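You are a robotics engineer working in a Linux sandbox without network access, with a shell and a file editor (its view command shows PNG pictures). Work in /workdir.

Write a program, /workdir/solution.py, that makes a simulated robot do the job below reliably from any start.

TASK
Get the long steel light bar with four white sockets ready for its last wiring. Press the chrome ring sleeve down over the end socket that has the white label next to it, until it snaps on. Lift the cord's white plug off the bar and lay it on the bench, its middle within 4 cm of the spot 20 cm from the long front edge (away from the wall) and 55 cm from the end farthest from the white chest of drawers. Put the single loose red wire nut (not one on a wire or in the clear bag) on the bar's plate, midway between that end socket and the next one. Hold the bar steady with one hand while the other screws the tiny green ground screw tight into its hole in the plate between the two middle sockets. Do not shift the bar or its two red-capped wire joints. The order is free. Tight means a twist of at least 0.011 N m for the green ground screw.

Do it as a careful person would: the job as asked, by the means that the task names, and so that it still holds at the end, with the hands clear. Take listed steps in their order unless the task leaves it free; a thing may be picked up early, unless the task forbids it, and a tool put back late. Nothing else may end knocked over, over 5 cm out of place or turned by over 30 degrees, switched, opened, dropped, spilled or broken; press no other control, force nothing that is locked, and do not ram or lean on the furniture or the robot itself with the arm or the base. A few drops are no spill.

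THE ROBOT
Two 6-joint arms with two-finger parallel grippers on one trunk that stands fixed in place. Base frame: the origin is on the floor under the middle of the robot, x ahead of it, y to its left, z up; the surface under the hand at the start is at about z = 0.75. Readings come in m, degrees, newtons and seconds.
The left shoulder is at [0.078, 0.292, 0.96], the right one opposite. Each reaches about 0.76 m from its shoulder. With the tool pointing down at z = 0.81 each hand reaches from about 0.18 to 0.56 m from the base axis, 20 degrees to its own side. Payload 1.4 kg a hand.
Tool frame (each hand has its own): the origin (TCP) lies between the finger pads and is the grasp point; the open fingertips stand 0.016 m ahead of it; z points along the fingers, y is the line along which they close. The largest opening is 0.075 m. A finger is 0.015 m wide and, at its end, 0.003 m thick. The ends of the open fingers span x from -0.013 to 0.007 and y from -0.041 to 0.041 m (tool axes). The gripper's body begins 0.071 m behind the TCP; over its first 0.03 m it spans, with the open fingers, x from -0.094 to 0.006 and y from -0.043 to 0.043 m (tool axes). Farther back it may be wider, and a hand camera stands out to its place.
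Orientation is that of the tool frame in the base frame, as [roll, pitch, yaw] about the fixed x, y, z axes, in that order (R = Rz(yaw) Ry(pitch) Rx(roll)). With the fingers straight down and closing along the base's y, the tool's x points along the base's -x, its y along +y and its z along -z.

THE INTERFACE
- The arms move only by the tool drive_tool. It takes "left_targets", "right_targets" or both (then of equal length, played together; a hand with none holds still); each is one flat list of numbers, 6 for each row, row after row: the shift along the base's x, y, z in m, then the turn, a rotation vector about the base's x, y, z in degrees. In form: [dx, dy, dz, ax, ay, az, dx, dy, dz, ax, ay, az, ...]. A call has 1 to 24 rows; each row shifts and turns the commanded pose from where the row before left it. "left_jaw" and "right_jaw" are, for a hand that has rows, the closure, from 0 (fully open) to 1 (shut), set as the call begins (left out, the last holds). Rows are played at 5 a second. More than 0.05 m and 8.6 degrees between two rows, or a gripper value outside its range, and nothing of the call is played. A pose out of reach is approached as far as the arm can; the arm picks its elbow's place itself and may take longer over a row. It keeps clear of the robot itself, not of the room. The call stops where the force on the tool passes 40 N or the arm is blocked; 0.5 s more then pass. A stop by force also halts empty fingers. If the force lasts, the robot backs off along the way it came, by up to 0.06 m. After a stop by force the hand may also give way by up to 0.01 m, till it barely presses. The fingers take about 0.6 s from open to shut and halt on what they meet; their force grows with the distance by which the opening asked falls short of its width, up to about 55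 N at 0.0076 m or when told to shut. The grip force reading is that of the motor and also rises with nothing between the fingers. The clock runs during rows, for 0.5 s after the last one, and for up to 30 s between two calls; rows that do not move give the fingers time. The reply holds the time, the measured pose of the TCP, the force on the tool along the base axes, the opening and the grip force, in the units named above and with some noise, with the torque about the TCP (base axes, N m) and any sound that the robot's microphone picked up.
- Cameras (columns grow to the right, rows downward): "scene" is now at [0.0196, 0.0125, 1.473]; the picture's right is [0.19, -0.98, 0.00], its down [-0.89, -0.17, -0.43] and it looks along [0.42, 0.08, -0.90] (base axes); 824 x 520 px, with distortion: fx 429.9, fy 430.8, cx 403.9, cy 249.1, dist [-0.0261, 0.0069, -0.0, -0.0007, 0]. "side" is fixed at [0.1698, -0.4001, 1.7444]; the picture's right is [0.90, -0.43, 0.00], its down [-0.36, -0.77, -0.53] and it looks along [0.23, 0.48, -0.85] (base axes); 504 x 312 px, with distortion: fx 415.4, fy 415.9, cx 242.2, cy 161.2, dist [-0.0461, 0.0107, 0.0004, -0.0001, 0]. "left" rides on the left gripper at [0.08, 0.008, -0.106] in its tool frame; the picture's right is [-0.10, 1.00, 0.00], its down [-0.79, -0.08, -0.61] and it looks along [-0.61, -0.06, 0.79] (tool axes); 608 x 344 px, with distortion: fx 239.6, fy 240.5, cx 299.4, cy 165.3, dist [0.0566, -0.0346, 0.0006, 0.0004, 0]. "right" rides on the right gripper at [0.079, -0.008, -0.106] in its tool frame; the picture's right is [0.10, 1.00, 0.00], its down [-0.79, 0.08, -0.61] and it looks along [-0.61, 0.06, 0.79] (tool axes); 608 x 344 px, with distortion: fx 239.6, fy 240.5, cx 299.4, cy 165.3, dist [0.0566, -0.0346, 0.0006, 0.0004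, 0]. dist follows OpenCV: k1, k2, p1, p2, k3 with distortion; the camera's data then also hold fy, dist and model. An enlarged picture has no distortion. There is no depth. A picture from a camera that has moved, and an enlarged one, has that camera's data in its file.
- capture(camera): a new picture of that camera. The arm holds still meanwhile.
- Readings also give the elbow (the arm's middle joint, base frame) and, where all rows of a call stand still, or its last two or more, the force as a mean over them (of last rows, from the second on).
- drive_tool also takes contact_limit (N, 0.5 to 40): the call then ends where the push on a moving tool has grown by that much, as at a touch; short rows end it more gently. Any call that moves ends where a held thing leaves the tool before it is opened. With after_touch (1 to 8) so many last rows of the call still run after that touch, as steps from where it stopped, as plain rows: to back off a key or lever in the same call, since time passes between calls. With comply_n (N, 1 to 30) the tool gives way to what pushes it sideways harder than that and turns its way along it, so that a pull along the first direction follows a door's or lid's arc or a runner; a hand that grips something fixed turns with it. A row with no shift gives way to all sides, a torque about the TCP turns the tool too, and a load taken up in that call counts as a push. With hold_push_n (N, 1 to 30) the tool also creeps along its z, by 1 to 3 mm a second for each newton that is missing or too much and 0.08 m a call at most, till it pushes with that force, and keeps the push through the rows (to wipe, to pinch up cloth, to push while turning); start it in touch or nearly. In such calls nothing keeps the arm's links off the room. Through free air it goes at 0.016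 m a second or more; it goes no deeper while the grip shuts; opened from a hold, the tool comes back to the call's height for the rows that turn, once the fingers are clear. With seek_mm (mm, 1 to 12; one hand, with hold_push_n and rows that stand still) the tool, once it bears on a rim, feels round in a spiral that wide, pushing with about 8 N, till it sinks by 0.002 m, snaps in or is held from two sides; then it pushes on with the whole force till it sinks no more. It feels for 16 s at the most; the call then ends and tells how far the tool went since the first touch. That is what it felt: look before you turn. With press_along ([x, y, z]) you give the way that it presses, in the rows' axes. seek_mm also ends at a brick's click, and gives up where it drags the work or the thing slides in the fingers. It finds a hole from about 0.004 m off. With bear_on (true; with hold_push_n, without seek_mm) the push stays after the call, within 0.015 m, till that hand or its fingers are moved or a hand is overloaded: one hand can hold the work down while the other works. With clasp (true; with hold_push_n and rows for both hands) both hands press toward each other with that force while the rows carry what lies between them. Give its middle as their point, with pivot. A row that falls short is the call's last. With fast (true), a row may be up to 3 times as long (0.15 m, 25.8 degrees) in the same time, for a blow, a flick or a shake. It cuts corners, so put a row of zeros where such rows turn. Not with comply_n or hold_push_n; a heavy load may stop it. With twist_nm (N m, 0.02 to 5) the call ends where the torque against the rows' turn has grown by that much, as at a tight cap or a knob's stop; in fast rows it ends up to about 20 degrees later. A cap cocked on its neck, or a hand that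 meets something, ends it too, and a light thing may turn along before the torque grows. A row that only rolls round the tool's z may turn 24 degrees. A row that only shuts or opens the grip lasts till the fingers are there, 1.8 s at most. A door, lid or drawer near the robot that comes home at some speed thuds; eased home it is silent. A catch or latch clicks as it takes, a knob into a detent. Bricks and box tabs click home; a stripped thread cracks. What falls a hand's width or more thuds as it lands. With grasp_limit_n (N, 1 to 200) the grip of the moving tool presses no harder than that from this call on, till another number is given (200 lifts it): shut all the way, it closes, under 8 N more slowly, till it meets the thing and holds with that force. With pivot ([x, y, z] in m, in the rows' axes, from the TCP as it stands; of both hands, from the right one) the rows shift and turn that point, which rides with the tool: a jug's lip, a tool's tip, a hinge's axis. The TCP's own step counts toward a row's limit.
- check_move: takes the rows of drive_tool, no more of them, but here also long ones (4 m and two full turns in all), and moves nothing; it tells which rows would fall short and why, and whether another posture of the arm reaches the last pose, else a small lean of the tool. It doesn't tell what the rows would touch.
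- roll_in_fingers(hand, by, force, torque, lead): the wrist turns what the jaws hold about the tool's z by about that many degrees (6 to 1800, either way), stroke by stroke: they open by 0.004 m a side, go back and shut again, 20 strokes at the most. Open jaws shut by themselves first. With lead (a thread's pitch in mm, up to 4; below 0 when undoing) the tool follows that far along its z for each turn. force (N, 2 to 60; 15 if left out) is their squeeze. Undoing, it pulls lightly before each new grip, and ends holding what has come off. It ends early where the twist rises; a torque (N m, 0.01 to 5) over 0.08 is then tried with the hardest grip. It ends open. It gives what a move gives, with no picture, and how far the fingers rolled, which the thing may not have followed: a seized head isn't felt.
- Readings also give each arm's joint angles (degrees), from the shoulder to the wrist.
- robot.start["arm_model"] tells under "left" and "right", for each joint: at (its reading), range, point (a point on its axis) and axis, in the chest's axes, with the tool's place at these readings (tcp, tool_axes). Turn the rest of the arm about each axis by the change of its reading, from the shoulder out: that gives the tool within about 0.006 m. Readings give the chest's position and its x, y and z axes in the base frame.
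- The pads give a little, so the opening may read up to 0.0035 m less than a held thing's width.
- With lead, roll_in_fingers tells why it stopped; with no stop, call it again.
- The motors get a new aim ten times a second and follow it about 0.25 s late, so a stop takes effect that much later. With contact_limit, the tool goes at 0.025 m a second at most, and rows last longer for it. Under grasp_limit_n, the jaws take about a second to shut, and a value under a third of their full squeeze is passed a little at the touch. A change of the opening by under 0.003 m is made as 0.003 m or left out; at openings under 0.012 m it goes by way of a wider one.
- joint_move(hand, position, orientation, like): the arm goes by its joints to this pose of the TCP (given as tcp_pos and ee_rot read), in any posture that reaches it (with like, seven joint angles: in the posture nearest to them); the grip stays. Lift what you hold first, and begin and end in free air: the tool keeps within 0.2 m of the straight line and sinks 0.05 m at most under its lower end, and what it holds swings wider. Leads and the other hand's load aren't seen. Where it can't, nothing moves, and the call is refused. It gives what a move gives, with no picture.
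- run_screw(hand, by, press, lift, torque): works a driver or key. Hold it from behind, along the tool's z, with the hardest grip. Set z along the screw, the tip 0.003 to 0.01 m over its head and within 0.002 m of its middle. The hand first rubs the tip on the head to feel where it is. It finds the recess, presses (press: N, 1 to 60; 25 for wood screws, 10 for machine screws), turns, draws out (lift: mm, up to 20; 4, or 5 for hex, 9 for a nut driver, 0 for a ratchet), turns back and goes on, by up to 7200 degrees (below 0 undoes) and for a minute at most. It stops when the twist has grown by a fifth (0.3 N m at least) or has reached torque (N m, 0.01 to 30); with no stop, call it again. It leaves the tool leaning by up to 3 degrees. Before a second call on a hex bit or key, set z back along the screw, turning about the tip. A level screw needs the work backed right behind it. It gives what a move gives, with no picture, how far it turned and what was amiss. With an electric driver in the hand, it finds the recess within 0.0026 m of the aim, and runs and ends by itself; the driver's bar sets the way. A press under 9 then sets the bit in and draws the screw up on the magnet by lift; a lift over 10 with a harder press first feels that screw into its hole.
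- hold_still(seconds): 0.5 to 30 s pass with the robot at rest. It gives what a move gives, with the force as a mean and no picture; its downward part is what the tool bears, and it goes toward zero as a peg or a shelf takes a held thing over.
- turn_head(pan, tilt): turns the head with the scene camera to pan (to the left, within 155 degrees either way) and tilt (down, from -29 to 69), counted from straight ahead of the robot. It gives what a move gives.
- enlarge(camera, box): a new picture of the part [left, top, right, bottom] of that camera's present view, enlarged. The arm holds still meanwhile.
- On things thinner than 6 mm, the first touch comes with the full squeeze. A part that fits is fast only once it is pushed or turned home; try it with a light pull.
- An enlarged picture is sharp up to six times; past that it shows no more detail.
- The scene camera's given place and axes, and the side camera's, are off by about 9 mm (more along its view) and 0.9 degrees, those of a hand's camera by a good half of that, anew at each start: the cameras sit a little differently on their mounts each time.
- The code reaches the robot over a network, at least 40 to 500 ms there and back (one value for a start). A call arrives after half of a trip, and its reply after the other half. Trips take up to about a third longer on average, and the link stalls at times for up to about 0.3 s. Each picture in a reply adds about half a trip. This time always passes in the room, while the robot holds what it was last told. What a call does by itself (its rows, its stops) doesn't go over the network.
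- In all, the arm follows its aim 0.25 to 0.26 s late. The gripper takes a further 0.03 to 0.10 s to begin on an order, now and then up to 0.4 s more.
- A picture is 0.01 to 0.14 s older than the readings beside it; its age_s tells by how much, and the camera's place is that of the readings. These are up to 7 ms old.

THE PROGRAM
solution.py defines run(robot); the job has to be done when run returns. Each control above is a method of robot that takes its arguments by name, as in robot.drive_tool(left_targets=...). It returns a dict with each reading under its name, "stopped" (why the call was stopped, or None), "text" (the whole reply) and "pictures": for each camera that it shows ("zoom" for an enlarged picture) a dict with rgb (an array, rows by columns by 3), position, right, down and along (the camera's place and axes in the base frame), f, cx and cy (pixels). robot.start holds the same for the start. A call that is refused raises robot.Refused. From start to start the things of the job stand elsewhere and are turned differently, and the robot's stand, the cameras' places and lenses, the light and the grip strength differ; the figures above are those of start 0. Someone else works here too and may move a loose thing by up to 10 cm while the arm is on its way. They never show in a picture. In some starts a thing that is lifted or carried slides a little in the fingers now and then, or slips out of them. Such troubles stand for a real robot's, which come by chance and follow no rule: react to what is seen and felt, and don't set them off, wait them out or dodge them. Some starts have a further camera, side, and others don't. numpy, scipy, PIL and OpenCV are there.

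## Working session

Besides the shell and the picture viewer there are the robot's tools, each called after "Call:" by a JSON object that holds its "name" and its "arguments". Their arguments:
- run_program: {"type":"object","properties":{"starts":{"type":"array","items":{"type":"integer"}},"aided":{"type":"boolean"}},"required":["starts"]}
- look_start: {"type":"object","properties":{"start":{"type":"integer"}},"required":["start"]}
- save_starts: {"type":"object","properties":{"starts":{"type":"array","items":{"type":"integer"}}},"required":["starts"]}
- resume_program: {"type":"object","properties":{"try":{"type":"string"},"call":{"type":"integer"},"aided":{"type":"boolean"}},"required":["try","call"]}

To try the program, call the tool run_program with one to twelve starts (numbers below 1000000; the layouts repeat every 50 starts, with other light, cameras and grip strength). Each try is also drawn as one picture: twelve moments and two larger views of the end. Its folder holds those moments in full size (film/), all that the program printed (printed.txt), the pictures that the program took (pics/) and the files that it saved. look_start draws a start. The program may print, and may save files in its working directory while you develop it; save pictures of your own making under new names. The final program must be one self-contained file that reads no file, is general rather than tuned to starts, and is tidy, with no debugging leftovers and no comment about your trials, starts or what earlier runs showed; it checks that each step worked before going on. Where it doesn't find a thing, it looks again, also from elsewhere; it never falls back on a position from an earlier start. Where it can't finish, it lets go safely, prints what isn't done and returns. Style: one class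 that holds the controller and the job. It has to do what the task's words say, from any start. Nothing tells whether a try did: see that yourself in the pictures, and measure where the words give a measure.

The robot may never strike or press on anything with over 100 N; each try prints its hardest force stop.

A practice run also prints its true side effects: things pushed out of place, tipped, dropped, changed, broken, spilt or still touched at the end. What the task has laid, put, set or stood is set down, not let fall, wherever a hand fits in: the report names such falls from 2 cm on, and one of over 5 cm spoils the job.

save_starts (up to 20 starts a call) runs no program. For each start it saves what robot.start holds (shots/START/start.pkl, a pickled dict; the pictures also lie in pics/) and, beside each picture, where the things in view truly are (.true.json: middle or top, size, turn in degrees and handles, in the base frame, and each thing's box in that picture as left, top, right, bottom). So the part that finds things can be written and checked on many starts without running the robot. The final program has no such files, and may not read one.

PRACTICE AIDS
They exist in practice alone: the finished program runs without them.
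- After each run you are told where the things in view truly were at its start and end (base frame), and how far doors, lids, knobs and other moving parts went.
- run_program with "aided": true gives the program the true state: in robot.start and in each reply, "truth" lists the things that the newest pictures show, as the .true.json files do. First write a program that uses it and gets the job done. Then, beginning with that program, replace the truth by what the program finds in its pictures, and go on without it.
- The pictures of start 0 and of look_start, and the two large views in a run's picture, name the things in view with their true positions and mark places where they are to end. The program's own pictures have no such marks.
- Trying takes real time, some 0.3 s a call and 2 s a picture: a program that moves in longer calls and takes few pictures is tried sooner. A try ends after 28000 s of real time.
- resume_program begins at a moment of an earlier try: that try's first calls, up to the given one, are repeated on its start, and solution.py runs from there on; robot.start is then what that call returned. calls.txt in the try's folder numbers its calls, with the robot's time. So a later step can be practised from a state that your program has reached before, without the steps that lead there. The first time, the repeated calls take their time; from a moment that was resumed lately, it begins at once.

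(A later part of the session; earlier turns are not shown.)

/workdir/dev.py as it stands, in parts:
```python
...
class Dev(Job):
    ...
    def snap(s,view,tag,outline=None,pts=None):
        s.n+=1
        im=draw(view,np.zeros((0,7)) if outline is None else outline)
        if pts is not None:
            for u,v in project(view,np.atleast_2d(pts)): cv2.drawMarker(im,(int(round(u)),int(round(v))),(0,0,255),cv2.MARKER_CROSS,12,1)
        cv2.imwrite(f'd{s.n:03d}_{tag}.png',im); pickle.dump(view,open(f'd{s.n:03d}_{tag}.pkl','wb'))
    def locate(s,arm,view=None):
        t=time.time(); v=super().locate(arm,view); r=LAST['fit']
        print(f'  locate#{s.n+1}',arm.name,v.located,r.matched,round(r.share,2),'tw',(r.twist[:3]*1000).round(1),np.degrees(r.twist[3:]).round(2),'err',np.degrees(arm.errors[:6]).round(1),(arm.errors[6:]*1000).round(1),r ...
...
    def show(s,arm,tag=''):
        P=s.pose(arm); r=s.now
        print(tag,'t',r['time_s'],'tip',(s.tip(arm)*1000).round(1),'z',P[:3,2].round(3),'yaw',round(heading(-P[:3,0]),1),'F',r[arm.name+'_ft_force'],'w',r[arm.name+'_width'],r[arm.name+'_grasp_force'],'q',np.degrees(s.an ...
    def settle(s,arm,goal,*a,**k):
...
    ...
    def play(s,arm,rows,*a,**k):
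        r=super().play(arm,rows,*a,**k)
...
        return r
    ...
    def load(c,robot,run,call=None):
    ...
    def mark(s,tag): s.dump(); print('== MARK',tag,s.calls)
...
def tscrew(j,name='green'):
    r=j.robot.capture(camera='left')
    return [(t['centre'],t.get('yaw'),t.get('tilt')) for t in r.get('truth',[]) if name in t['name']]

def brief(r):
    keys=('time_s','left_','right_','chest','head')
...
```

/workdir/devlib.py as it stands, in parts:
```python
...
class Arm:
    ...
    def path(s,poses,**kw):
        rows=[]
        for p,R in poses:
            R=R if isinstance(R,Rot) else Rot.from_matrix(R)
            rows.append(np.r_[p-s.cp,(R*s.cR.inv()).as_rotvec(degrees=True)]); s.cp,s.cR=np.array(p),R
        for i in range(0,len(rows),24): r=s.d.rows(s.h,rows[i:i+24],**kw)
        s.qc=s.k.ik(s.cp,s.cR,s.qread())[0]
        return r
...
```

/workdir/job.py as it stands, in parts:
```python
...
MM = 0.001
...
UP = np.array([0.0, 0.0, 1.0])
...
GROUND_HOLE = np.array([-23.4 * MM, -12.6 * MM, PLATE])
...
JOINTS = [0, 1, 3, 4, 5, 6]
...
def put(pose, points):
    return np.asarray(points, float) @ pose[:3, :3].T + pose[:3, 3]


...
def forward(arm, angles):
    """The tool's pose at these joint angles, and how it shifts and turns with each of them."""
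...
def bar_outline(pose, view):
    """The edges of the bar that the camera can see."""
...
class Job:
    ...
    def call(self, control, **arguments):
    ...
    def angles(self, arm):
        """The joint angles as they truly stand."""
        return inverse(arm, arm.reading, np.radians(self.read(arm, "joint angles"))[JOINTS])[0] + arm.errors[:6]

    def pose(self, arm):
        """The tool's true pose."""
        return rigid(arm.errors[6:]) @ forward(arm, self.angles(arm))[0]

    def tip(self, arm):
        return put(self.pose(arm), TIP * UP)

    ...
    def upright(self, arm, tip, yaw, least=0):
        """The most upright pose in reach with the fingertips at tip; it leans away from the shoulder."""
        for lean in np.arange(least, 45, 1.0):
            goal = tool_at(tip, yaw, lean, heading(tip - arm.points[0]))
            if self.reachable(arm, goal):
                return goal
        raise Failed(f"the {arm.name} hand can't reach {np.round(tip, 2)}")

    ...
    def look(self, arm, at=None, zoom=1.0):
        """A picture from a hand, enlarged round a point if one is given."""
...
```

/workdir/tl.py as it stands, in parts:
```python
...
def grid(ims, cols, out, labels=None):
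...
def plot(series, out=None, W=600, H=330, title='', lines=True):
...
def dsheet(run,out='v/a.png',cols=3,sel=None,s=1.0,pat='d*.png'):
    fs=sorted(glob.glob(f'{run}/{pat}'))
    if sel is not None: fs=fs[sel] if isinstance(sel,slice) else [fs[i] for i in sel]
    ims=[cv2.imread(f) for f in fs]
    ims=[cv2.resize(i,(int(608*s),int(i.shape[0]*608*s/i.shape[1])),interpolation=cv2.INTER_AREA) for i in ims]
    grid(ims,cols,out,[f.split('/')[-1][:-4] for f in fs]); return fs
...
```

```bash
cd /workdir; cat dev.py; cat solution.py; cat tl.py; cat t1.py; tail -30 runs/017_start0/calls.txt | cut -c1-220
```

```text
import sys,pickle,time
sys.path.insert(0,'/workdir')
import job
from job import *
from t1 import draw
np.set_printoptions(precision=4,suppress=True,linewidth=160)
_fit=job.fit
LAST={}
def fit2(*a,**k):
    r=_fit(*a,**k); LAST['fit']=r; return r
job.fit=fit2
class Dev(Job):
    n=0
    def snap(s,view,tag,outline=None,pts=None):
        s.n+=1
        im=draw(view,np.zeros((0,7)) if outline is None else outline)
        if pts is not None:
            for u,v in project(view,np.atleast_2d(pts)): cv2.drawMarker(im,(int(round(u)),int(round(v))),(0,0,255),cv2.MARKER_CROSS,12,1)
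        cv2.imwrite(f'd{s.n:03d}_{tag}.png',im); pickle.dump(view,open(f'd{s.n:03d}_{tag}.pkl','wb'))
    def locate(s,arm,view=None):
        t=time.time(); v=super().locate(arm,view); r=LAST['fit']
        print(f'  locate#{s.n+1}',arm.name,v.located,r.matched,round(r.share,2),'tw',(r.twist[:3]*1000).round(1),np.degrees(r.twist[3:]).round(2),'err',np.degrees(arm.errors[:6]).round(1),(arm.errors[6:]*1000).round(1),round(time.time()-t,1))
        s.snap(v,'loc',bar_outline(s.bar,v)); return v
    def show(s,arm,tag=''):
        P=s.pose(arm); r=s.now
        print(tag,'t',r['time_s'],'tip',(s.tip(arm)*1000).round(1),'z',P[:3,2].round(3),'yaw',round(heading(-P[:3,0]),1),'F',r[arm.name+'_ft_force'],'w',r[arm.name+'_width'],r[arm.name+'_grasp_force'],'q',np.degrees(s.angles(arm)).round(0),r.get('stopped'))
    def settle(s,arm,goal,*a,**k):
        s.goal=goal; s.hist=[]; r=super().settle(arm,goal,*a,**k); s.goal=None; print('  settled',r,len(s.hist),' '.join(s.hist[-4:])); return r
    goal=None
    def play(s,arm,rows,*a,**k):
        r=super().play(arm,rows,*a,**k)
        if s.goal is not None: s.hist.append('(%.1f %.1f %.1f)'%tuple((s.tip(arm)-put(s.goal,TIP*UP))*1000))
        return r
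    def scene(s,at,tag,zoom=6):
        w=make_view(s.robot.capture(camera='scene')['pictures']['scene']); v=s.enlarged('scene',w,at,zoom); s.snap(v,tag); return v
    def debug(s,view,tag,outline=None,r=None):
        s.snap(view,tag,outline)
        if r is not None: print(f'  {tag}#{s.n}',r.matched,round(r.share,2),(r.pose[:3,3]*1000).round(1),round(heading(r.pose[:3,0]),1))
    def __init__(s,robot):
        super().__init__(robot); s.calls=0; s.robot=Proxy(robot,s)
    def dump(s):
        import os,copy
        os.makedirs('st',exist_ok=True)
        d={k:v for k,v in s.__dict__.items() if k not in('robot','goal')}
        d['now']={k:v for k,v in s.now.items() if k not in('pictures','truth')}
        class P(pickle.Pickler):
            def persistent_id(self,o):
                if isinstance(o,np.ndarray) and o.size>100000:
                    import hashlib; h=hashlib.md5(o.tobytes()).hexdigest(); f=f'/workdir/heavy/{h}.npy'
                    if not os.path.exists(f): np.save(f,o)
                    return f
        with open(f'st/{s.calls}.pkl','wb') as f: P(f).dump(d)
    @classmethod
    def load(c,robot,run,call=None):
        class U(pickle.Unpickler):
            def persistent_load(self,f): return np.load(f)
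        s=c.__new__(c)
        if call is None: s.__dict__.update(pickle.load(open(run,'rb'))); s.calls=13
        else:
            import glob
            s.__dict__.update(U(open(glob.glob(f'/workdir/runs/{run:03d}_*/st/{call}.pkl')[0],'rb')).load())
        s.robot=Proxy(robot,s); return s
    def mark(s,tag): s.dump(); print('== MARK',tag,s.calls)
class Proxy:
    def __init__(s,r,j): s.r=r; s.j=j; s.start=r.start; s.Refused=getattr(r,'Refused',Exception)
    def __getattr__(s,n):
        def f(**k):
            s.j.dump(); out=getattr(s.r,n)(**k); s.j.calls+=1; return out
        return f
def truth(r,*names):
    out=[]
    for t in r.get('truth',[]) or []:
        if any(n in t['name'] for n in names): out.append({k:v for k,v in t.items() if k not in('box','boxes')})
    return out
TB=rigid([0.50675,0.0695,0.75],about_z(-84.2))
def w0(j,p): return put(j.bar@np.linalg.inv(TB),p)

def tscrew(j,name='green'):
    r=j.robot.capture(camera='left')
    return [(t['centre'],t.get('yaw'),t.get('tilt')) for t in r.get('truth',[]) if name in t['name']]

def brief(r):
    keys=('time_s','left_','right_','chest','head')
    return ' | '.join(l for l in r['text'].split('\n') if not l.startswith(keys))[:700]
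import sys
sys.path.insert(0,'/workdir')
from dev import *
def run(robot):
    j=Dev.load(robot,'/workdir/runs/013_start0/state.pkl'); L=j.left; R=j.right
    s=w0(j,[0.57,0.22,0.756]); yaw=j.bearing(L,s)+90
    j.swing(L,j.upright(L,s+[-.02,0,0.06],yaw,15),width=0.018); j.locate(L)
    # right hand takes the flange
    f=put(j.bar,[0.185,-0.0522,PLATE]); ry=heading(j.bar[:3,0])
    j.swing(R,j.upright(R,f+[0,0,.09],ry),width=0.016); j.locate(R)
    j.move(R,j.upright(R,f+[0,0,.02],ry),step=.01); j.locate(R)
    j.settle(R,j.upright(R,f+[0,0,.011],ry),1*MM,2*MM); j.locate(R)
    j.settle(R,j.upright(R,f+[0,0,.003],ry),1*MM,1.5*MM); j.locate(R); j.show(R)
    print(j.set_jaws(R,0,grasp_limit_n=25)); j.show(R)
    r=j.play(R,np.zeros((10,6)),hold_push_n=8,bear_on=True); j.show(R); print(brief(r)); j.locate(R); j.show(R)
    j.snap(j.look(R,j.tip(R),4),'hold')
    j.mark('held')
    j.move(L,j.upright(L,s+[0,0,0.016],yaw),step=0.01); j.locate(L)
    j.settle(L,j.upright(L,s+[0,0,0.005],yaw),2*MM,2*MM)
    for k in range(4):
        P=j.measure_screw(L,s); s=P[:3,3]; want=s-3.2*MM*UP
        print('rel',(j.tip(L)-want)*1000)
        if k and abs((j.tip(L)-want)[2])<.001: break
        j.settle(L,j.upright(L,want,yaw),1.3*MM,.7*MM)
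    j.inhand=put(np.linalg.inv(j.pose(L)),s)*[1,0,1]; print('in hand',j.inhand)
    print(j.set_jaws(L,0,grasp_limit_n=30)); j.show(L)
    j.move(L,j.upright(L,s+[-.02,0,0.06],yaw,15),step=0.008); j.show(L); print(tscrew(j))
    j.snap(j.look(L,j.tip(L),9),'inhand',pts=put(j.pose(L),j.inhand))
    h=put(j.bar,GROUND_HOLE)
    j.swing(L,j.upright(L,h+[0,0,.06],30)); j.locate(L)
    j.move(L,j.upright(L,h+[0,0,.02],30),step=.01); j.locate(L); j.show(L); print(tscrew(j))
    j.snap(j.look(L,j.tip(L),6),'inhand',bar_outline(j.bar,L.whole),pts=put(j.pose(L),j.inhand))
    j.mark('over hole')
import cv2, numpy as np, json, pickle, glob
def crop(path, box=None, s=3, out='v/a.png', interp=cv2.INTER_CUBIC):
    im=cv2.imread(path)
    if box: im=im[box[1]:box[3],box[0]:box[2]]
    im=cv2.resize(im,None,fx=s,fy=s,interpolation=interp)
    if out: cv2.imwrite(out,im)
    return im
def grid(ims, cols, out, labels=None):
    h=max(i.shape[0] for i in ims); w=max(i.shape[1] for i in ims)
    rows=(len(ims)+cols-1)//cols
    g=np.zeros((rows*h,cols*w,3),np.uint8)
    for k,i in enumerate(ims):
        r,c=divmod(k,cols)
        if i.ndim==2: i=cv2.cvtColor(i,cv2.COLOR_GRAY2BGR)
        g[r*h:r*h+i.shape[0],c*w:c*w+i.shape[1]]=i
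        if labels: cv2.putText(g,str(labels[k]),(c*w+4,r*h+16),cv2.FONT_HERSHEY_SIMPLEX,0.55,(0,255,255),1,cv2.LINE_AA)
    cv2.imwrite(out,g)
def plot(series, out=None, W=600, H=330, title='', lines=True):
    im=np.full((H,W,3),255,np.uint8)
    X=np.concatenate([np.asarray(s[0],float) for s in series]); Y=np.concatenate([np.asarray(s[1],float) for s in series])
    x0,x1,y0,y1=X.min(),X.max()+1e-9,Y.min(),Y.max()+1e-9
    f=lambda x,y:(int(55+(x-x0)/(x1-x0)*(W-70)),int(H-25-(y-y0)/(y1-y0)*(H-50)))
    for t in np.linspace(0,1,5):
        y=y0+t*(y1-y0); x=x0+t*(x1-x0)
        cv2.line(im,f(x0,y),f(x1,y),(220,220,220)); cv2.putText(im,f'{y:.3g}',(2,f(x0,y)[1]),0,0.4,(0,0,0))
        cv2.line(im,f(x,y0),f(x,y1),(220,220,220)); cv2.putText(im,f'{x:.3g}',(f(x,y0)[0]-15,H-5),0,0.4,(0,0,0))
    cols=[(200,0,0),(0,0,220),(0,150,0),(0,140,255),(160,0,160),(100,100,100)]
    for k,(xs,ys) in enumerate(series):
        P=[f(x,y) for x,y in zip(xs,ys)]
        for i,p in enumerate(P):
            cv2.circle(im,p,2,cols[k%6],-1)
            if i and lines: cv2.line(im,P[i-1],p,cols[k%6],1,cv2.LINE_AA)
    cv2.putText(im,title,(60,15),0,0.5,(0,0,0))
    if out: cv2.imwrite(out,im)
    return im
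def sheet(run,out='v/b.png',cols=3,sel=None,s=1.0,kinds=None):
    fs=sorted(f for f in glob.glob(f'{run}/pics/*.png') if '/000_' not in f and (kinds is None or any(k in f.split('/')[-1] for k in kinds)))
    if sel is not None: fs=fs[sel] if isinstance(sel,slice) else [fs[i] for i in sel]
    ims=[cv2.imread(f) for f in fs]
    ims=[cv2.resize(i,(int(608*s),int(i.shape[0]*608*s/i.shape[1])),interpolation=cv2.INTER_AREA) for i in ims]
    grid(ims,cols,out,[f.split('/')[-1][:-4] for f in fs]); return fs
def dsheet(run,out='v/a.png',cols=3,sel=None,s=1.0,pat='d*.png'):
    fs=sorted(glob.glob(f'{run}/{pat}'))
    if sel is not None: fs=fs[sel] if isinstance(sel,slice) else [fs[i] for i in sel]
    ims=[cv2.imread(f) for f in fs]
    ims=[cv2.resize(i,(int(608*s),int(i.shape[0]*608*s/i.shape[1])),interpolation=cv2.INTER_AREA) for i in ims]
    grid(ims,cols,out,[f.split('/')[-1][:-4] for f in fs]); return fs
def last(k=1): return sorted(glob.glob('/workdir/runs/*'))[-k]
import pickle,time,json,sys
from job import *
import tl
def draw(view,outline,s=1,col=(0,255,0),im=None,gam=0.7):
    if im is None:
        im=(255*(view.rgb[...,::-1]/255.)**gam).astype(np.uint8).copy(); im[view.hidden,0]=120
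        im=cv2.resize(im,None,fx=s,fy=s,interpolation=cv2.INTER_CUBIC)
    for u,v in (project(view,outline[:,:3])+.5)*s-.5:
        if abs(u)<5000 and abs(v)<5000: cv2.circle(im,(int(round(u)),int(round(v))),1,col,-1)
    return im
if __name__=='__main__':
  for s in range(0,50,3):
    st=pickle.load(open(f'shots/{s}/start.pkl','rb')); v=make_view(st['pictures']['scene']); t=time.time()
    b=find_bar(v,np.random.default_rng(0))
    print(s,b.pose[:3,3].round(3),round(heading(b.pose[:3,0]),1),b.matched,round(b.share,2),round(time.time()-t,1))
25 56.7 s drive_tool
26 58.3 s drive_tool
27 59.9 s drive_tool
28 61.5 s drive_tool
29 63.1 s drive_tool
30 64.7 s drive_tool
31 66.3 s drive_tool
32 66.6 s capture
33 69.5 s drive_tool
34 72.3 s drive_tool
35 72.6 s capture
36 73.2 s enlarge
37 75.5 s drive_tool
38 75.8 s capture
39 78.4 s drive_tool
40 78.7 s enlarge
41 81.0 s drive_tool
42 82.7 s drive_tool
43 84.3 s drive_tool
44 84.6 s enlarge
45 86.9 s drive_tool
46 89.7 s drive_tool
47 90.0 s capture
48 90.5 s enlarge
49 93.8 s drive_tool
50 94.1 s capture
51 96.8 s drive_tool
52 97.0 s capture
53 98.0 s capture
54 98.4 s enlarge
```

```bash
cd /workdir; sed -n 270,365p job.py; tail -22 runs/017_start0/printed.txt | cut -c1-260
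```

```text
    guesses[0] = 0
    if len(near) < 8:
        return guesses[0]
    wanted = doubled(normals) * (outline[:, 6] * np.sqrt(scale / np.median(scale[near])))[:, None]
    directions, jitter = doubled(slope, 0.15), 0.35 * (6000 / max(count, 6000)) ** 0.3
    for blur, keep, children in ((4, 400, 10), (3, 200, 12), (2.2, 120, 16), (1.6, 60, 24), (1.1, 30, 30),
                                 (0.8, 10, 60), (0.6, 1, 0)):
        used = random.permutation(near)[:max(120, 2000000 // len(guesses))]
        field = cv2.GaussianBlur(directions, (0, 0), blur)
        score = np.concatenate([
            np.einsum("npk,pk->n", sample(field, moved_pixels(view, outline[used, :3], part @ spread.T, pivot)),
                      wanted[used].astype(np.float32))
            for part in np.array_split(guesses, len(guesses) // 4000 + 1)])
        best = guesses[np.argsort(0.004 * (guesses ** 2).sum(1) - score / max(score.max(), 1e-6))[:keep]]
        young = np.repeat(best, children, 0)
        apart = best[random.integers(keep, size=len(young))] - best[random.integers(keep, size=len(young))]
        young += (0.25 * apart * random.random((len(young), 1))
                  + jitter * random.normal(size=young.shape) * random.random((len(young), 1)))
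        guesses, jitter = np.vstack([best, young]), jitter * 0.6
    return guesses[0]


def nearest_edges(view, slope, outline, reach):
    """The picture's edge next to each point of the outline, sought along its normal."""
    pixels, normals, _ = seen_edges(view, outline)
    steps = np.arange(-reach, reach + 0.01, 0.25)
    probes = sample(slope, pixels[:, None] + normals[:, None] * steps[:, None], cv2.INTER_CUBIC)
    across = np.abs((probes * normals[:, None]).sum(2))
    along = np.abs((probes * (normals[:, None, ::-1] * [1, -1])).sum(2))
    peak = (across > 2 * along) & (across > 0.05)
    peak[:, 1:-1] &= (across[:, 1:-1] >= across[:, :-2]) & (across[:, 1:-1] > across[:, 2:])
    peak[:, [0, -1]] = False
    strength = peak * np.sqrt(across) * np.exp(-0.5 * (steps / (0.7 * reach)) ** 2)
    shown = visible(view, pixels)
    return pixels + normals * steps[strength.argmax(1), None], normals, shown & peak.any(1), shown


def fit(view, outline, pivot, spread, random, count=6000, slack=1.0):
    """Moves the outline onto the picture's edges. The spread's columns are the twists it may make.

    Gives the motion, its information matrix, the count of points that match and their share of those in view.
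    """
    slope = gradients(view)
    guess = search(view, slope, outline, pivot, spread, count, random) if count else np.zeros(spread.shape[1])
    information, matched, shown = np.zeros((6, 6)), 0, np.zeros(1)
    for reach in (3, 2, 1.5, 1.5):
        edges, normals, found, shown = nearest_edges(
            view, slope, placed(outline, motion(spread @ guess, pivot)), reach * slack)
        if found.sum() < 6:
            break
        for _ in range(3):
            twists = spread @ guess + np.vstack([np.zeros(6), 1e-3 * np.eye(6)])
            gaps = ((moved_pixels(view, outline[found, :3], twists, pivot) - edges[found]) * normals[found]).sum(2)
            jacobian, gap = (gaps[1:] - gaps[0]).T / 1e-3, gaps[0]
            weight = outline[found, 6] / (1 + (gap / (0.5 * slack)) ** 2) / (0.7 * slack) ** 2
            information = jacobian.T @ (jacobian * weight[:, None])
            guess = guess - np.linalg.solve(spread.T @ information @ spread + np.eye(len(guess)),
                                            spread.T @ jacobian.T @ (weight * gap) + guess)
        matched = int((np.abs(gap) < 0.7 * slack).sum())
    return Record(twist=spread @ guess, motion=motion(spread @ guess, pivot), information=information,
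                  matched=matched, share=matched / max(1, shown.sum()))


def level_grid(middle, reach, step, z):
    """Points on a level plane; rows run along y and columns along x."""
    x, y = np.meshgrid(*(np.arange(m - r, m + r, step) for m, r in zip(middle, reach)))
    return np.dstack([x, y, np.full_like(x, z)])


def ring_response(view, grid, radii):
    """How well level circles of these radii round each grid point follow the picture's edges."""
    step = grid[0, 1, 0] - grid[0, 0, 0]
    pixels = project(view, grid)
    flat = Record(rgb=sample(view.rgb, pixels, cv2.INTER_CUBIC), hidden=~visible(view, pixels))
    directions = doubled(gradients(flat), 0.15)
    half = int(max(radii) / step) + 3
    offsets = np.dstack(np.meshgrid(*[np.arange(-half, half + 1.0)] * 2))
    band = sum(np.exp(-0.5 * (np.linalg.norm(offsets, axis=2) - radius / step) ** 2) for radius in radii)
    kernel = (doubled(offsets) * (band / band.sum())[..., None]).astype(np.float32)
    return sum(cv2.filter2D(directions[..., k], -1, kernel[..., k]) for k in range(2))


def find_bar(view, random):
    """The bar's pose from four rings in a row; its label and holes tell which way round it lies."""
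    step = 2 * MM
    grid = level_grid((0.5, 0), (0.4, 0.7), step, BENCH + SOCKET_TOP)
    rings = cv2.dilate(np.clip(ring_response(view, grid, [16 * MM]), 0, 0.5), np.ones((3, 3)))
    guesses = []
    for yaw in np.arange(0, 180, 1.0):
        total = sum(cv2.warpAffine(rings, np.c_[np.eye(2), -x / step * level(yaw)[:2]], rings.shape[::-1])
                    for x in SOCKETS)
        guesses.append((total.max(), yaw, grid[np.unravel_index(total.argmax(), total.shape)]))
    guesses.sort(key=lambda guess: -guess[0])
    best, tried = None, []
    for _, yaw, middle in guesses:
        if any(abs(wrap(yaw - other, 180)) < 6 and size(middle - place) < 0.03 for other, place in tried):
 t 72.3 tip [ 490.8 -105.3  754.5] z [-0.012 -0.005 -1.   ] yaw -83.1 F [-5.6, -2.9, 8.5] w 0.0019 27.8 q [ 19.  50.  83.  49.  90. 102.] None
right joints allow a turn about the tool's z of: [10.0, -230.0]
  locate#8 right True 85 0.64 tw [ 0.5  0.8 -1.4] [ 0.04 -0.08  0.18] err [ 1.3  0.1 -0.5  0.9  1.  -4.2] [20.4  7.3  0.4] 1.0
 t 72.3 tip [ 491.1 -105.1  755.9] z [-0.009 -0.005 -1.   ] yaw -83.3 F [-5.6, -2.9, 8.5] w 0.0019 27.8 q [ 19.  49.  83.  49.  90. 102.] None
== MARK held 36
  locate#10 left True 96 0.68 tw [-2.3  0.2  0.4] [ 0.08  0.38 -0.11] err [-1.  -0.5 -0.4 -0.8  0.4 -2.8] [ 3.1  3.1 -2.7] 1.3
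  settled True 1 (-0.2 0.4 0.9)
  screw#11 85 0.89 [582. 235. 757.] 31.3
rel [-1.651  -1.7947  7.9089]
  settled True 3 (-1.3 0.5 4.5) (0.6 0.8 3.2) (-0.5 0.4 -0.0)
  screw#12 85 0.89 [582.1 235.  756.9] 31.4
rel [-0.5199 -0.6472  0.1075]
in hand [-0.0007 -0.      0.0129]
0.0065
 t 86.9 tip [581.1 235.7 753.7] z [ 0.003 -0.003 -1.   ] yaw 83.5 F [-4.6, 0.0, 0.3] w 0.0065 34.8 q [ 2. 73. 37. 70. 90. 86.] None
 t 89.7 tip [560.  236.  807.2] z [ 0.237 -0.025 -0.971] yaw 82.9 F [5.2, -1.1, -0.4] w 0.0065 35.0 q [ 2. 45. 80. 42. 89. 85.] None
[([0.546, 0.222, 0.806], -98.0, 14)]
  locate#14 left True 250 0.63 tw [-0.4 -2.3  2.3] [-0.54 -0.26 -0.01] err [-0.8 -0.4 -0.1 -0.8  0.8 -2.6] [ 5.1  5.4 -2.7] 2.1
  locate#15 left True 233 0.66 tw [ 0.1 -0.8  0.3] [ 0.02 -0.07 -0.01] err [-0.9 -0.4 -0.1 -0.8  0.8 -2.7] [ 5.   5.5 -2.4] 1.5
 t 96.8 tip [504.1 105.1 773. ] z [-0.009  0.003 -1.   ] yaw 29.6 F [-7.6, 2.1, 0.5] w 0.0065 34.6 q [20. 66. 45. 69. 90. 50.] None
[([0.492, 0.092, 0.774], -151.0, 1)]
== MARK over hole 54
```

View /workdir/start0/pics/000_scene.png

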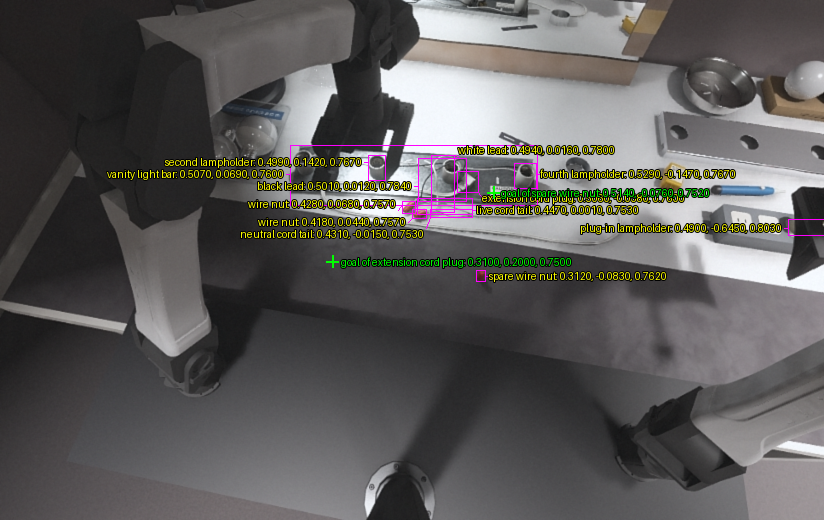

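```bash
cd /workdir; cat > solution.py <<'E'
import sys
sys.path.insert(0,'/workdir')
from dev import *
def run(robot):
    j=Dev.load(robot,17,54); L=j.left; R=j.right
    h=put(j.bar,GROUND_HOLE)
    end=j.inhand+6*MM*UP   # shank tip in tool frame
    def goal(z,yaw=30):
        P=j.upright(L,h,yaw); P[:3,3]+=h+z*UP-put(P,end); return P
    def rel(): return ((put(j.pose(L),end)-h)*1000).round(1)
    j.settle(L,goal(6*MM),1*MM,2*MM); j.locate(L); print(rel())
    j.settle(L,goal(2*MM),.6*MM,1.2*MM); j.locate(L); print(rel(),tscrew(j))
    j.snap(j.look(L,j.tip(L),6),'above',bar_outline(j.bar,L.whole),pts=put(j.pose(L),j.inhand))
    j.mark('above')
    r=j.play(L,np.zeros((8,6)),hold_push_n=3); j.show(L); print(brief(r)); print(rel(),tscrew(j))
    j.locate(L); print(rel())
    j.snap(j.look(L,j.tip(L),6),'on',bar_outline(j.bar,L.whole),pts=put(j.pose(L),j.inhand))
    j.mark('on')
    r=j.call('roll_in_fingers',hand='left',by=180,force=15,torque=0.02,lead=0.8); print(r['text'])
    j.locate(L); j.show(L); print(rel(),tscrew(j))
    j.snap(j.look(L,j.tip(L),6),'rolled',bar_outline(j.bar,L.whole),pts=put(j.pose(L),j.inhand))
E
```

```text
(no output)
```

Call:
{"name": "resume_program", "arguments": {"try": "runs/017_start0", "call": 54, "aided": true}}

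```text
start 0: the program ran to its end; ended at 144 s after 19 calls; force stops 0; side effects: ground screw tipped; light bar is still touched; picture: runs/018_start0/film.png
truly, at the start (base frame, m): fourth lampholder middle [0.529, -0.147, 0.767], turned to 0.0 degrees (shut -2.0, open 2.0); extension cord plug middle [0.506, -0.038, 0.76], turned -121.0 degrees; bench top top [0.46, -0.11, 0.75], turned -90.0 degrees; spare wire nut middle [0.312, -0.083, 0.762], turned -38.0 degrees; light bar last gap top [0.514, -0.076, 0.752], turned -84.0 degrees; vanity light bar middle [0.507, 0.069, 0.76], turned -84.0 degrees; wire nut middle [0.428, 0.068, 0.757], turned -127.0 degrees; black wire splice middle [0.437, 0.062, 0.757], turned -127.0 degrees; wire nut middle [0.418, 0.044, 0.757], turned -152.0 degrees; white wire splice middle [0.423, 0.035, 0.757], turned -152.0 degrees; second lampholder middle [0.499, 0.142, 0.767], turned to 0.0 degrees (shut -2.0, open 2.0); white lead middle [0.494, 0.016, 0.78]; black lead middle [0.501, 0.012, 0.784]; live cord tail middle [0.447, 0.001, 0.753]; plug-in lampholder middle [0.49, -0.645, 0.803], turned -90.0 degrees; neutral cord tail middle [0.431, -0.015, 0.753]
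truly, at the end (base frame, m): fourth lampholder middle [0.53, -0.146, 0.767], turned to 0.0 degrees (shut -2.0, open 2.0); extension cord plug middle [0.507, -0.037, 0.76], turned -121.0 degrees; bench top top [0.46, -0.11, 0.75], turned -90.0 degrees; spare wire nut middle [0.312, -0.083, 0.762], turned -38.0 degrees; light bar last gap top [0.514, -0.075, 0.752], turned -84.0 degrees; vanity light bar middle [0.507, 0.07, 0.76], turned -84.0 degrees; green ground screw middle [0.494, 0.111, 0.755], turned 178.0 degrees; second lampholder middle [0.499, 0.142, 0.767], turned to 0.0 degrees (shut -2.0, open 2.0); black wire splice middle [0.437, 0.062, 0.757], turned -127.0 degrees; extension cord middle [0.442, -0.062, 0.754]; split cord end middle [0.438, -0.062, 0.752], turned -90.0 degrees; wire nut middle [0.428, 0.068, 0.757], turned -127.0 degrees; white lead middle [0.494, 0.016, 0.78]; black lead middle [0.501, 0.012, 0.784]; wire nut middle [0.418, 0.044, 0.757], turned -152.0 degrees; white wire splice middle [0.423, 0.035, 0.757], turned -152.0 degrees
truly, parts that move: fourth lampholder turns from -2 (shut) to 2 (open) degrees: 0 at the start, 0 to 0 on the way, 0 at the end; second lampholder turns from -2 (shut) to 2 (open) degrees: 0 at the start, 0 to 0 on the way, 0 at the end; first lampholder turns from -2 (shut) to 2 (open) degrees: 0 at the start, 0 to 0 on the way, -0 at the end; third lampholder turns from -2 (shut) to 2 (open) degrees: 0 at the start, 0 to 0 on the way, 0 at the end
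  settled True 2 (1.6 0.9 4.7) (0.6 0.6 1.5)
  locate#17 left True 218 0.71 tw [ 0.1 -0.3  0. ] [-0.01 -0.03  0.02] err [-0.9 -0.4 -0.  -0.8  0.8 -2.7] [ 5.   5.6 -2.2] 1.6
[0.3 0.3 7.6]
  settled True 5 (-0.2 1.0 -0.8) (-0.3 1.0 -1.3) (-0.4 0.8 -1.3) (-0.1 -0.5 0.5)
  locate#18 left True 187 0.65 tw [-0.5 -0.2  0.1] [-0.02  0.05  0.02] err [-0.9 -0.4 -0.1 -0.8  0.8 -2.8] [ 5.2  5.5 -2.6] 1.3
[-0.1 -1.1  2.3] [([0.492, 0.09, 0.758], -152.0, 1)]
== MARK above 65
 t 115.5 tip [507.3 102.2 753. ] z [ 0.007  0.004 -1.   ] yaw 29.3 F [4.0, -0.6, 4.6] w 0.0065 35.1 q [21. 68. 47. 65. 90. 50.] None
left joints allow a turn about the tool's z of: [180.0, -60.0]
[ 2.8 -2.  -1.4] [([0.494, 0.088, 0.755], -152.0, 1)]
  locate#20 left True 183 0.68 tw [ 0.3  0.3 -0.4] [ 0.02 -0.11  0.03] err [-0.9 -0.4 -0.1 -0.7  0.8 -2.8] [ 5.3  5.3 -2.7] 1.7
[ 2.  -2.9 -0.9]
== MARK on 69
time_s: 141.8
left_tcp_pos: [0.4958, 0.0874, 0.7732]
left_ee_rot: [179.7, -1.6, -173.6]
left_ft_force: [-2.9, 1.5, -0.3]
left_mean force: [-2.31, 1.01, -0.26]
left_wrist_torque: [-0.01, -0.03, -0.03]
left_width: 0.0
left_grasp_force: 31.9
left_joint angles: [23.2, 76.7, 0.0, 29.0, 75.8, 89.5, 29.6]
left_elbow: [0.3139, 0.1911, 1.021]
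right_tcp_pos: [0.478, -0.1192, 0.7704]
right_ee_rot: [-179.3, -1.3, 91.3]
right_ft_force: [-2.5, -1.7, 11.3]
right_mean force: [-2.55, -1.93, 10.78]
right_still pressing with: 8
right_wrist_torque: [-0.18, 0.01, -0.04]
right_width: 0.0019
right_grasp_force: 27.8
right_joint angles: [17.5, 49.6, 0.0, 82.9, 47.8, 88.5, 106.2]
right_elbow: [0.271, -0.2329, 1.1309]
chest position: [-0.0002, -0.0002, 0.9602]
chest axes: [[1.0, 0.0, 0.0002], [0.0, 1.0, 0.0], [-0.0002, 0.0, 1.0]]
head pan, tilt: [-0.1, 58.0]
fingers rolled: 1.0
strokes: 1
stopped: the grip shut on nothing
  locate#22 left True 209 0.72 tw [0.2 1.1 0.8] [ 0.06 -0.01  0.14] err [-0.9 -0.3 -0.1 -0.8  0.7 -2.8] [ 5.3  4.9 -2.8] 2.2
 t 141.8 tip [509.3 101.  756.6] z [-0.004  0.004 -1.   ] yaw 4.4 F [-2.9, 1.5, -0.3] w 0.0 31.9 q [22. 76. 29. 75. 90. 27.] the grip shut on nothing
[ 4.8 -3.4  2.2] [([0.494, 0.111, 0.755], 178.0, 58)]
```

```bash
cd /workdir; python -c "
import tl
print(tl.dsheet('runs/018_start0',cols=2,pat='d*_[aor]*.png'))"; cat runs/018_start0/calls.txt | tail -22
```

```text
['runs/018_start0/d019_above.png', 'runs/018_start0/d021_on.png', 'runs/018_start0/d023_rolled.png']
52 97.0 s capture
53 98.0 s capture
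54 98.4 s enlarge
55 100.8 s drive_tool
56 102.3 s drive_tool
57 102.6 s capture
58 105.0 s drive_tool
59 106.6 s drive_tool
60 108.2 s drive_tool
61 109.8 s drive_tool
62 111.4 s drive_tool
63 111.7 s capture
64 112.5 s capture
65 113.0 s enlarge
66 115.5 s drive_tool
67 115.8 s capture
68 116.3 s capture
69 117.3 s enlarge
70 141.8 s roll_in_fingers
71 142.1 s capture
72 143.0 s capture
73 143.4 s enlarge
```

View /workdir/v/a.png

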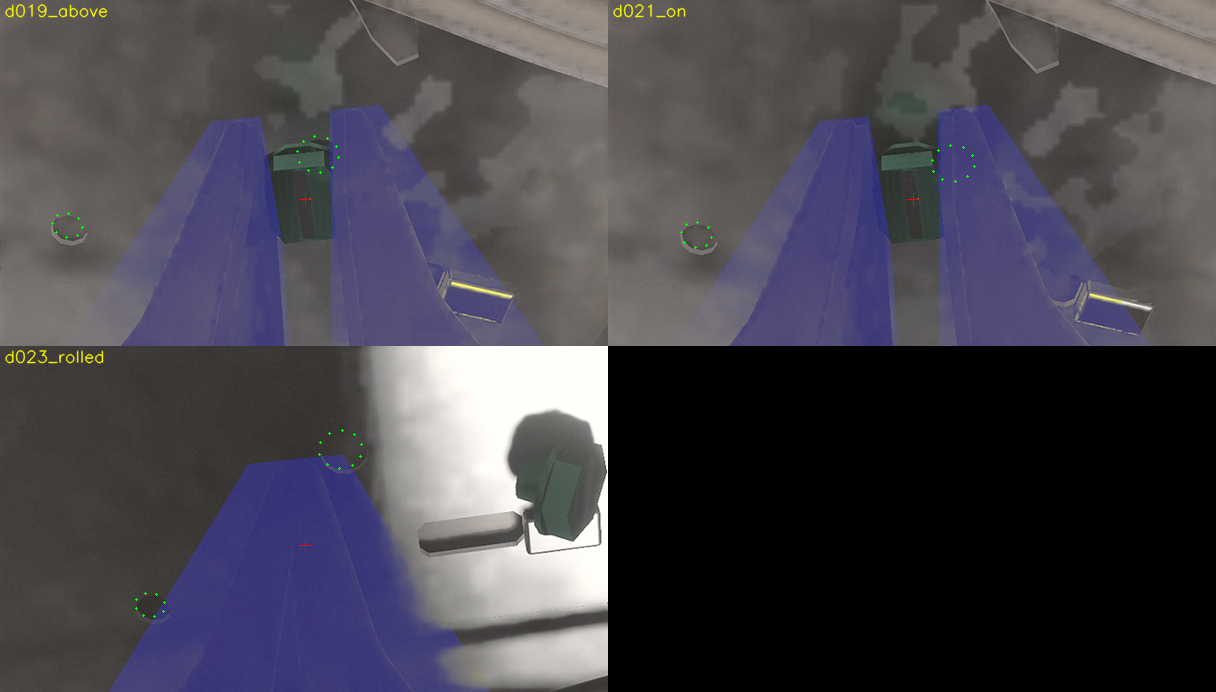

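```bash
cd /workdir
cat > solution.py <<'E'
import sys
sys.path.insert(0,'/workdir')
from dev import *
def run(robot):
    j=Dev.load(robot,18,65); L=j.left; R=j.right
    h=put(j.bar,GROUND_HOLE)
    end=j.inhand+6*MM*UP   # shank tip in tool frame
    def rel(): return ((put(j.pose(L),end)-h)*1000).round(1)
    r=j.play(L,np.zeros((3,6)),hold_push_n=8,seek_mm=4); j.show(L); print(brief(r)); print(rel(),tscrew(j))
    j.locate(L); print(rel())
    j.snap(j.look(L,j.tip(L),6),'on',bar_outline(j.bar,L.whole),pts=put(j.pose(L),j.inhand))
    j.mark('on')
E
```

```text
(no output)
```

Call:
{"name": "resume_program", "arguments": {"try": "runs/018_start0", "call": 65, "aided": true}}

```text
start 0: the program ran to its end; ended at 134 s after 4 calls; force stops 0; side effects: light bar is still touched; ground screw is still touched; picture: runs/019_start0/film.png
truly, at the start (base frame, m): fourth lampholder middle [0.529, -0.147, 0.767], turned to 0.0 degrees (shut -2.0, open 2.0); extension cord plug middle [0.506, -0.038, 0.76], turned -121.0 degrees; bench top top [0.46, -0.11, 0.75], turned -90.0 degrees; spare wire nut middle [0.312, -0.083, 0.762], turned -38.0 degrees; light bar last gap top [0.514, -0.076, 0.752], turned -84.0 degrees; vanity light bar middle [0.507, 0.069, 0.76], turned -84.0 degrees; wire nut middle [0.428, 0.068, 0.757], turned -127.0 degrees; black wire splice middle [0.437, 0.062, 0.757], turned -127.0 degrees; wire nut middle [0.418, 0.044, 0.757], turned -152.0 degrees; white wire splice middle [0.423, 0.035, 0.757], turned -152.0 degrees; second lampholder middle [0.499, 0.142, 0.767], turned to 0.0 degrees (shut -2.0, open 2.0); white lead middle [0.494, 0.016, 0.78]; black lead middle [0.501, 0.012, 0.784]; live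 cord tail middle [0.447, 0.001, 0.753]; plug-in lampholder middle [0.49, -0.645, 0.803], turned -90.0 degrees; neutral cord tail middle [0.431, -0.015, 0.753]
truly, at the end (base frame, m): fourth lampholder middle [0.53, -0.147, 0.767], turned to -0.0 degrees (shut -2.0, open 2.0); extension cord plug middle [0.506, -0.038, 0.76], turned -121.0 degrees; bench top top [0.46, -0.11, 0.75], turned -90.0 degrees; spare wire nut middle [0.312, -0.083, 0.762], turned -38.0 degrees; light bar last gap top [0.514, -0.075, 0.752], turned -84.0 degrees; vanity light bar middle [0.507, 0.07, 0.76], turned -84.0 degrees; green ground screw middle [0.494, 0.088, 0.755], turned -153.0 degrees; second lampholder middle [0.499, 0.142, 0.767], turned to -0.0 degrees (shut -2.0, open 2.0); black wire splice middle [0.437, 0.062, 0.757], turned -127.0 degrees; extension cord middle [0.442, -0.062, 0.754]; split cord end middle [0.438, -0.062, 0.752], turned -90.0 degrees; wire nut middle [0.428, 0.068, 0.757], turned -127.0 degrees; white lead middle [0.494, 0.016, 0.78]; black lead middle [0.501, 0.012, 0.784]; wire nut middle [0.418, 0.044, 0.757], turned -152.0 degrees; third lampholder middle [0.515, -0.002, 0.767], turned to -0.0 degrees (shut -2.0, open 2.0)
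truly, parts that move: fourth lampholder turns from -2 (shut) to 2 (open) degrees: 0 at the start, 0 to 0 on the way, -0 at the end; second lampholder turns from -2 (shut) to 2 (open) degrees: 0 at the start, 0 to 0 on the way, -0 at the end; third lampholder turns from -2 (shut) to 2 (open) degrees: -0 at the start, -0 to -0 on the way, -0 at the end
 t 131.7 tip [508.8 104.9 751.5] z [ 0.023 -0.079 -0.997] yaw 28.5 F [2.4, -2.5, 9.9] w 0.0065 35.1 q [19. 65. 54. 59. 86. 48.] None
left joints allow a turn about the tool's z of: [170.0, -60.0] | the left tool went since the first touch: [0.0001, 0.0003, 0.0002]
[ 4.3  0.5 -2.9] [([0.494, 0.088, 0.755], -153.0, 6)]
  locate#20 left True 161 0.64 tw [ 1.9  3.5 -2. ] [ 0.48 -0.12  0.26] err [-0.7 -0.6  0.2 -0.9  0.3 -2.7] [ 5.   5.3 -1.6] 1.6
[ 2.1 -3.8 -0.7]
== MARK on 69
```

```bash
cd /workdir
cat > solution.py <<'E'
import sys
sys.path.insert(0,'/workdir')
from dev import *
def run(robot):
    j=Dev.load(robot,17,54); L=j.left; R=j.right
    log=[]; cmd=np.zeros(6)
    def step(dq):
        nonlocal cmd
        q=j.angles(L)-L.errors[:6]; J=forward(L,q)[1]
        r=j.play(L,[J@dq,np.zeros(6)]); cmd=cmd+dq
        q=j.angles(L)-L.errors[:6]; J=forward(L,q)[1]
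        log.append(np.r_[cmd,q,J.T@np.r_[r['left_ft_force'],r['left_wrist_torque']],L.reading[:3,3],np.radians(r['left_joint angles'])[JOINTS]])
    for i,(d,n) in enumerate([(.1,8),(.1,8),(.1,10),(.15,10),(.15,10),(.2,10)]):
        for sgn,k in ((-1,n),(1,2*n),(-1,n)):
            for _ in range(k): step(np.eye(6)[i]*np.radians(d)*sgn)
    np.save('log.npy',np.array(log))
    print(forward(L,j.angles(L))[1].round(3))
E
```

```text
(no output)
```

Call:
{"name": "resume_program", "arguments": {"try": "runs/017_start0", "call": 54}}

```text
start 0: the program ran to its end; ended at 369 s after 224 calls; force stops 0; side effects: light bar is still touched; ground screw is still touched; picture: runs/020_start0/film.png
truly, at the start (base frame, m): fourth lampholder middle [0.529, -0.147, 0.767], turned to 0.0 degrees (shut -2.0, open 2.0); extension cord plug middle [0.506, -0.038, 0.76], turned -121.0 degrees; bench top top [0.46, -0.11, 0.75], turned -90.0 degrees; spare wire nut middle [0.312, -0.083, 0.762], turned -38.0 degrees; light bar last gap top [0.514, -0.076, 0.752], turned -84.0 degrees; vanity light bar middle [0.507, 0.069, 0.76], turned -84.0 degrees; wire nut middle [0.428, 0.068, 0.757], turned -127.0 degrees; black wire splice middle [0.437, 0.062, 0.757], turned -127.0 degrees; wire nut middle [0.418, 0.044, 0.757], turned -152.0 degrees; white wire splice middle [0.423, 0.035, 0.757], turned -152.0 degrees; second lampholder middle [0.499, 0.142, 0.767], turned to 0.0 degrees (shut -2.0, open 2.0); white lead middle [0.494, 0.016, 0.78]; black lead middle [0.501, 0.012, 0.784]; live cord tail middle [0.447, 0.001, 0.753]; plug-in lampholder middle [0.49, -0.645, 0.803], turned -90.0 degrees; neutral cord tail middle [0.431, -0.015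, 0.753]
truly, at the end (base frame, m): fourth lampholder middle [0.531, -0.146, 0.767], turned to 0.0 degrees (shut -2.0, open 2.0); extension cord plug middle [0.507, -0.037, 0.76], turned -120.0 degrees; bench top top [0.46, -0.11, 0.75], turned -90.0 degrees; spare wire nut middle [0.312, -0.083, 0.762], turned -38.0 degrees; light bar last gap top [0.515, -0.075, 0.752], turned -84.0 degrees; vanity light bar middle [0.507, 0.07, 0.76], turned -84.0 degrees; green ground screw middle [0.491, 0.09, 0.769], turned -151.0 degrees; second lampholder middle [0.5, 0.143, 0.767], turned to 0.0 degrees (shut -2.0, open 2.0); black wire splice middle [0.437, 0.062, 0.757], turned -127.0 degrees; extension cord middle [0.442, -0.062, 0.754]; split cord end middle [0.438, -0.062, 0.752], turned -90.0 degrees; wire nut middle [0.428, 0.068, 0.757], turned -127.0 degrees; white lead middle [0.494, 0.016, 0.78]; black lead middle [0.501, 0.013, 0.784]; wire nut middle [0.418, 0.044, 0.757], turned -152.0 degrees; third lampholder middle [0.515, -0.002, 0.767], turned to 0.0 degrees (shut -2.0, open 2.0)
truly, parts that move: fourth lampholder turns from -2 (shut) to 2 (open) degrees: 0 at the start, 0 to 0 on the way, 0 at the end; second lampholder turns from -2 (shut) to 2 (open) degrees: 0 at the start, 0 to 0 on the way, 0 at the end; third lampholder turns from -2 (shut) to 2 (open) degrees: -0 at the start, -0 to -0 on the way, 0 at the end
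[[-0.201 -0.163 -0.259 -0.225  0.058  0.022]
 [-0.439  0.061  0.097  0.084  0.156 -0.038]
 [-0.    -0.462 -0.218  0.031 -0.033 -0.001]
 [ 0.     0.352  0.352  0.352  0.936  0.011]
 [ 0.     0.936  0.936  0.936 -0.352 -0.008]
 [-1.     0.    -0.    -0.    -0.013  1.   ]]
```

```bash
cd /workdir; python - <<'E'
import numpy as np, tl
L=np.load('runs/020_start0/log.npy'); ims=[]; k=0
for i,n in enumerate([8,8,10,10,10,10]):
    S=L[k:k+4*n]; k+=4*n
    c=np.degrees(S[:,i]); q=np.degrees(S[:,6+i]); 
    ims.append(tl.plot([(c,q-q[0]),(c,np.degrees(S[:,21+i]-S[0,21+i]))],W=400,H=260,title=f'j{i} q vs cmd'))
    ims.append(tl.plot([(c-(q-q[0]),S[:,12+i])],W=400,H=260,title=f'j{i} tau vs lag'))
    print(i,'others',np.degrees(np.ptp(S[:,6:12],axis=0)).round(2))
tl.grid(ims,4,'v/a.png')
E
```

```text
0 others [1.37 0.79 1.79 1.15 0.25 0.32]
1 others [0.2  0.59 2.57 1.91 0.22 0.16]
2 others [0.13 0.59 3.33 1.66 0.16 0.13]
3 others [0.19 0.4  2.18 3.63 0.2  0.13]
4 others [0.18 0.36 1.42 1.12 2.4  0.17]
5 others [0.15 0.34 1.81 1.5  0.57 3.22]
```

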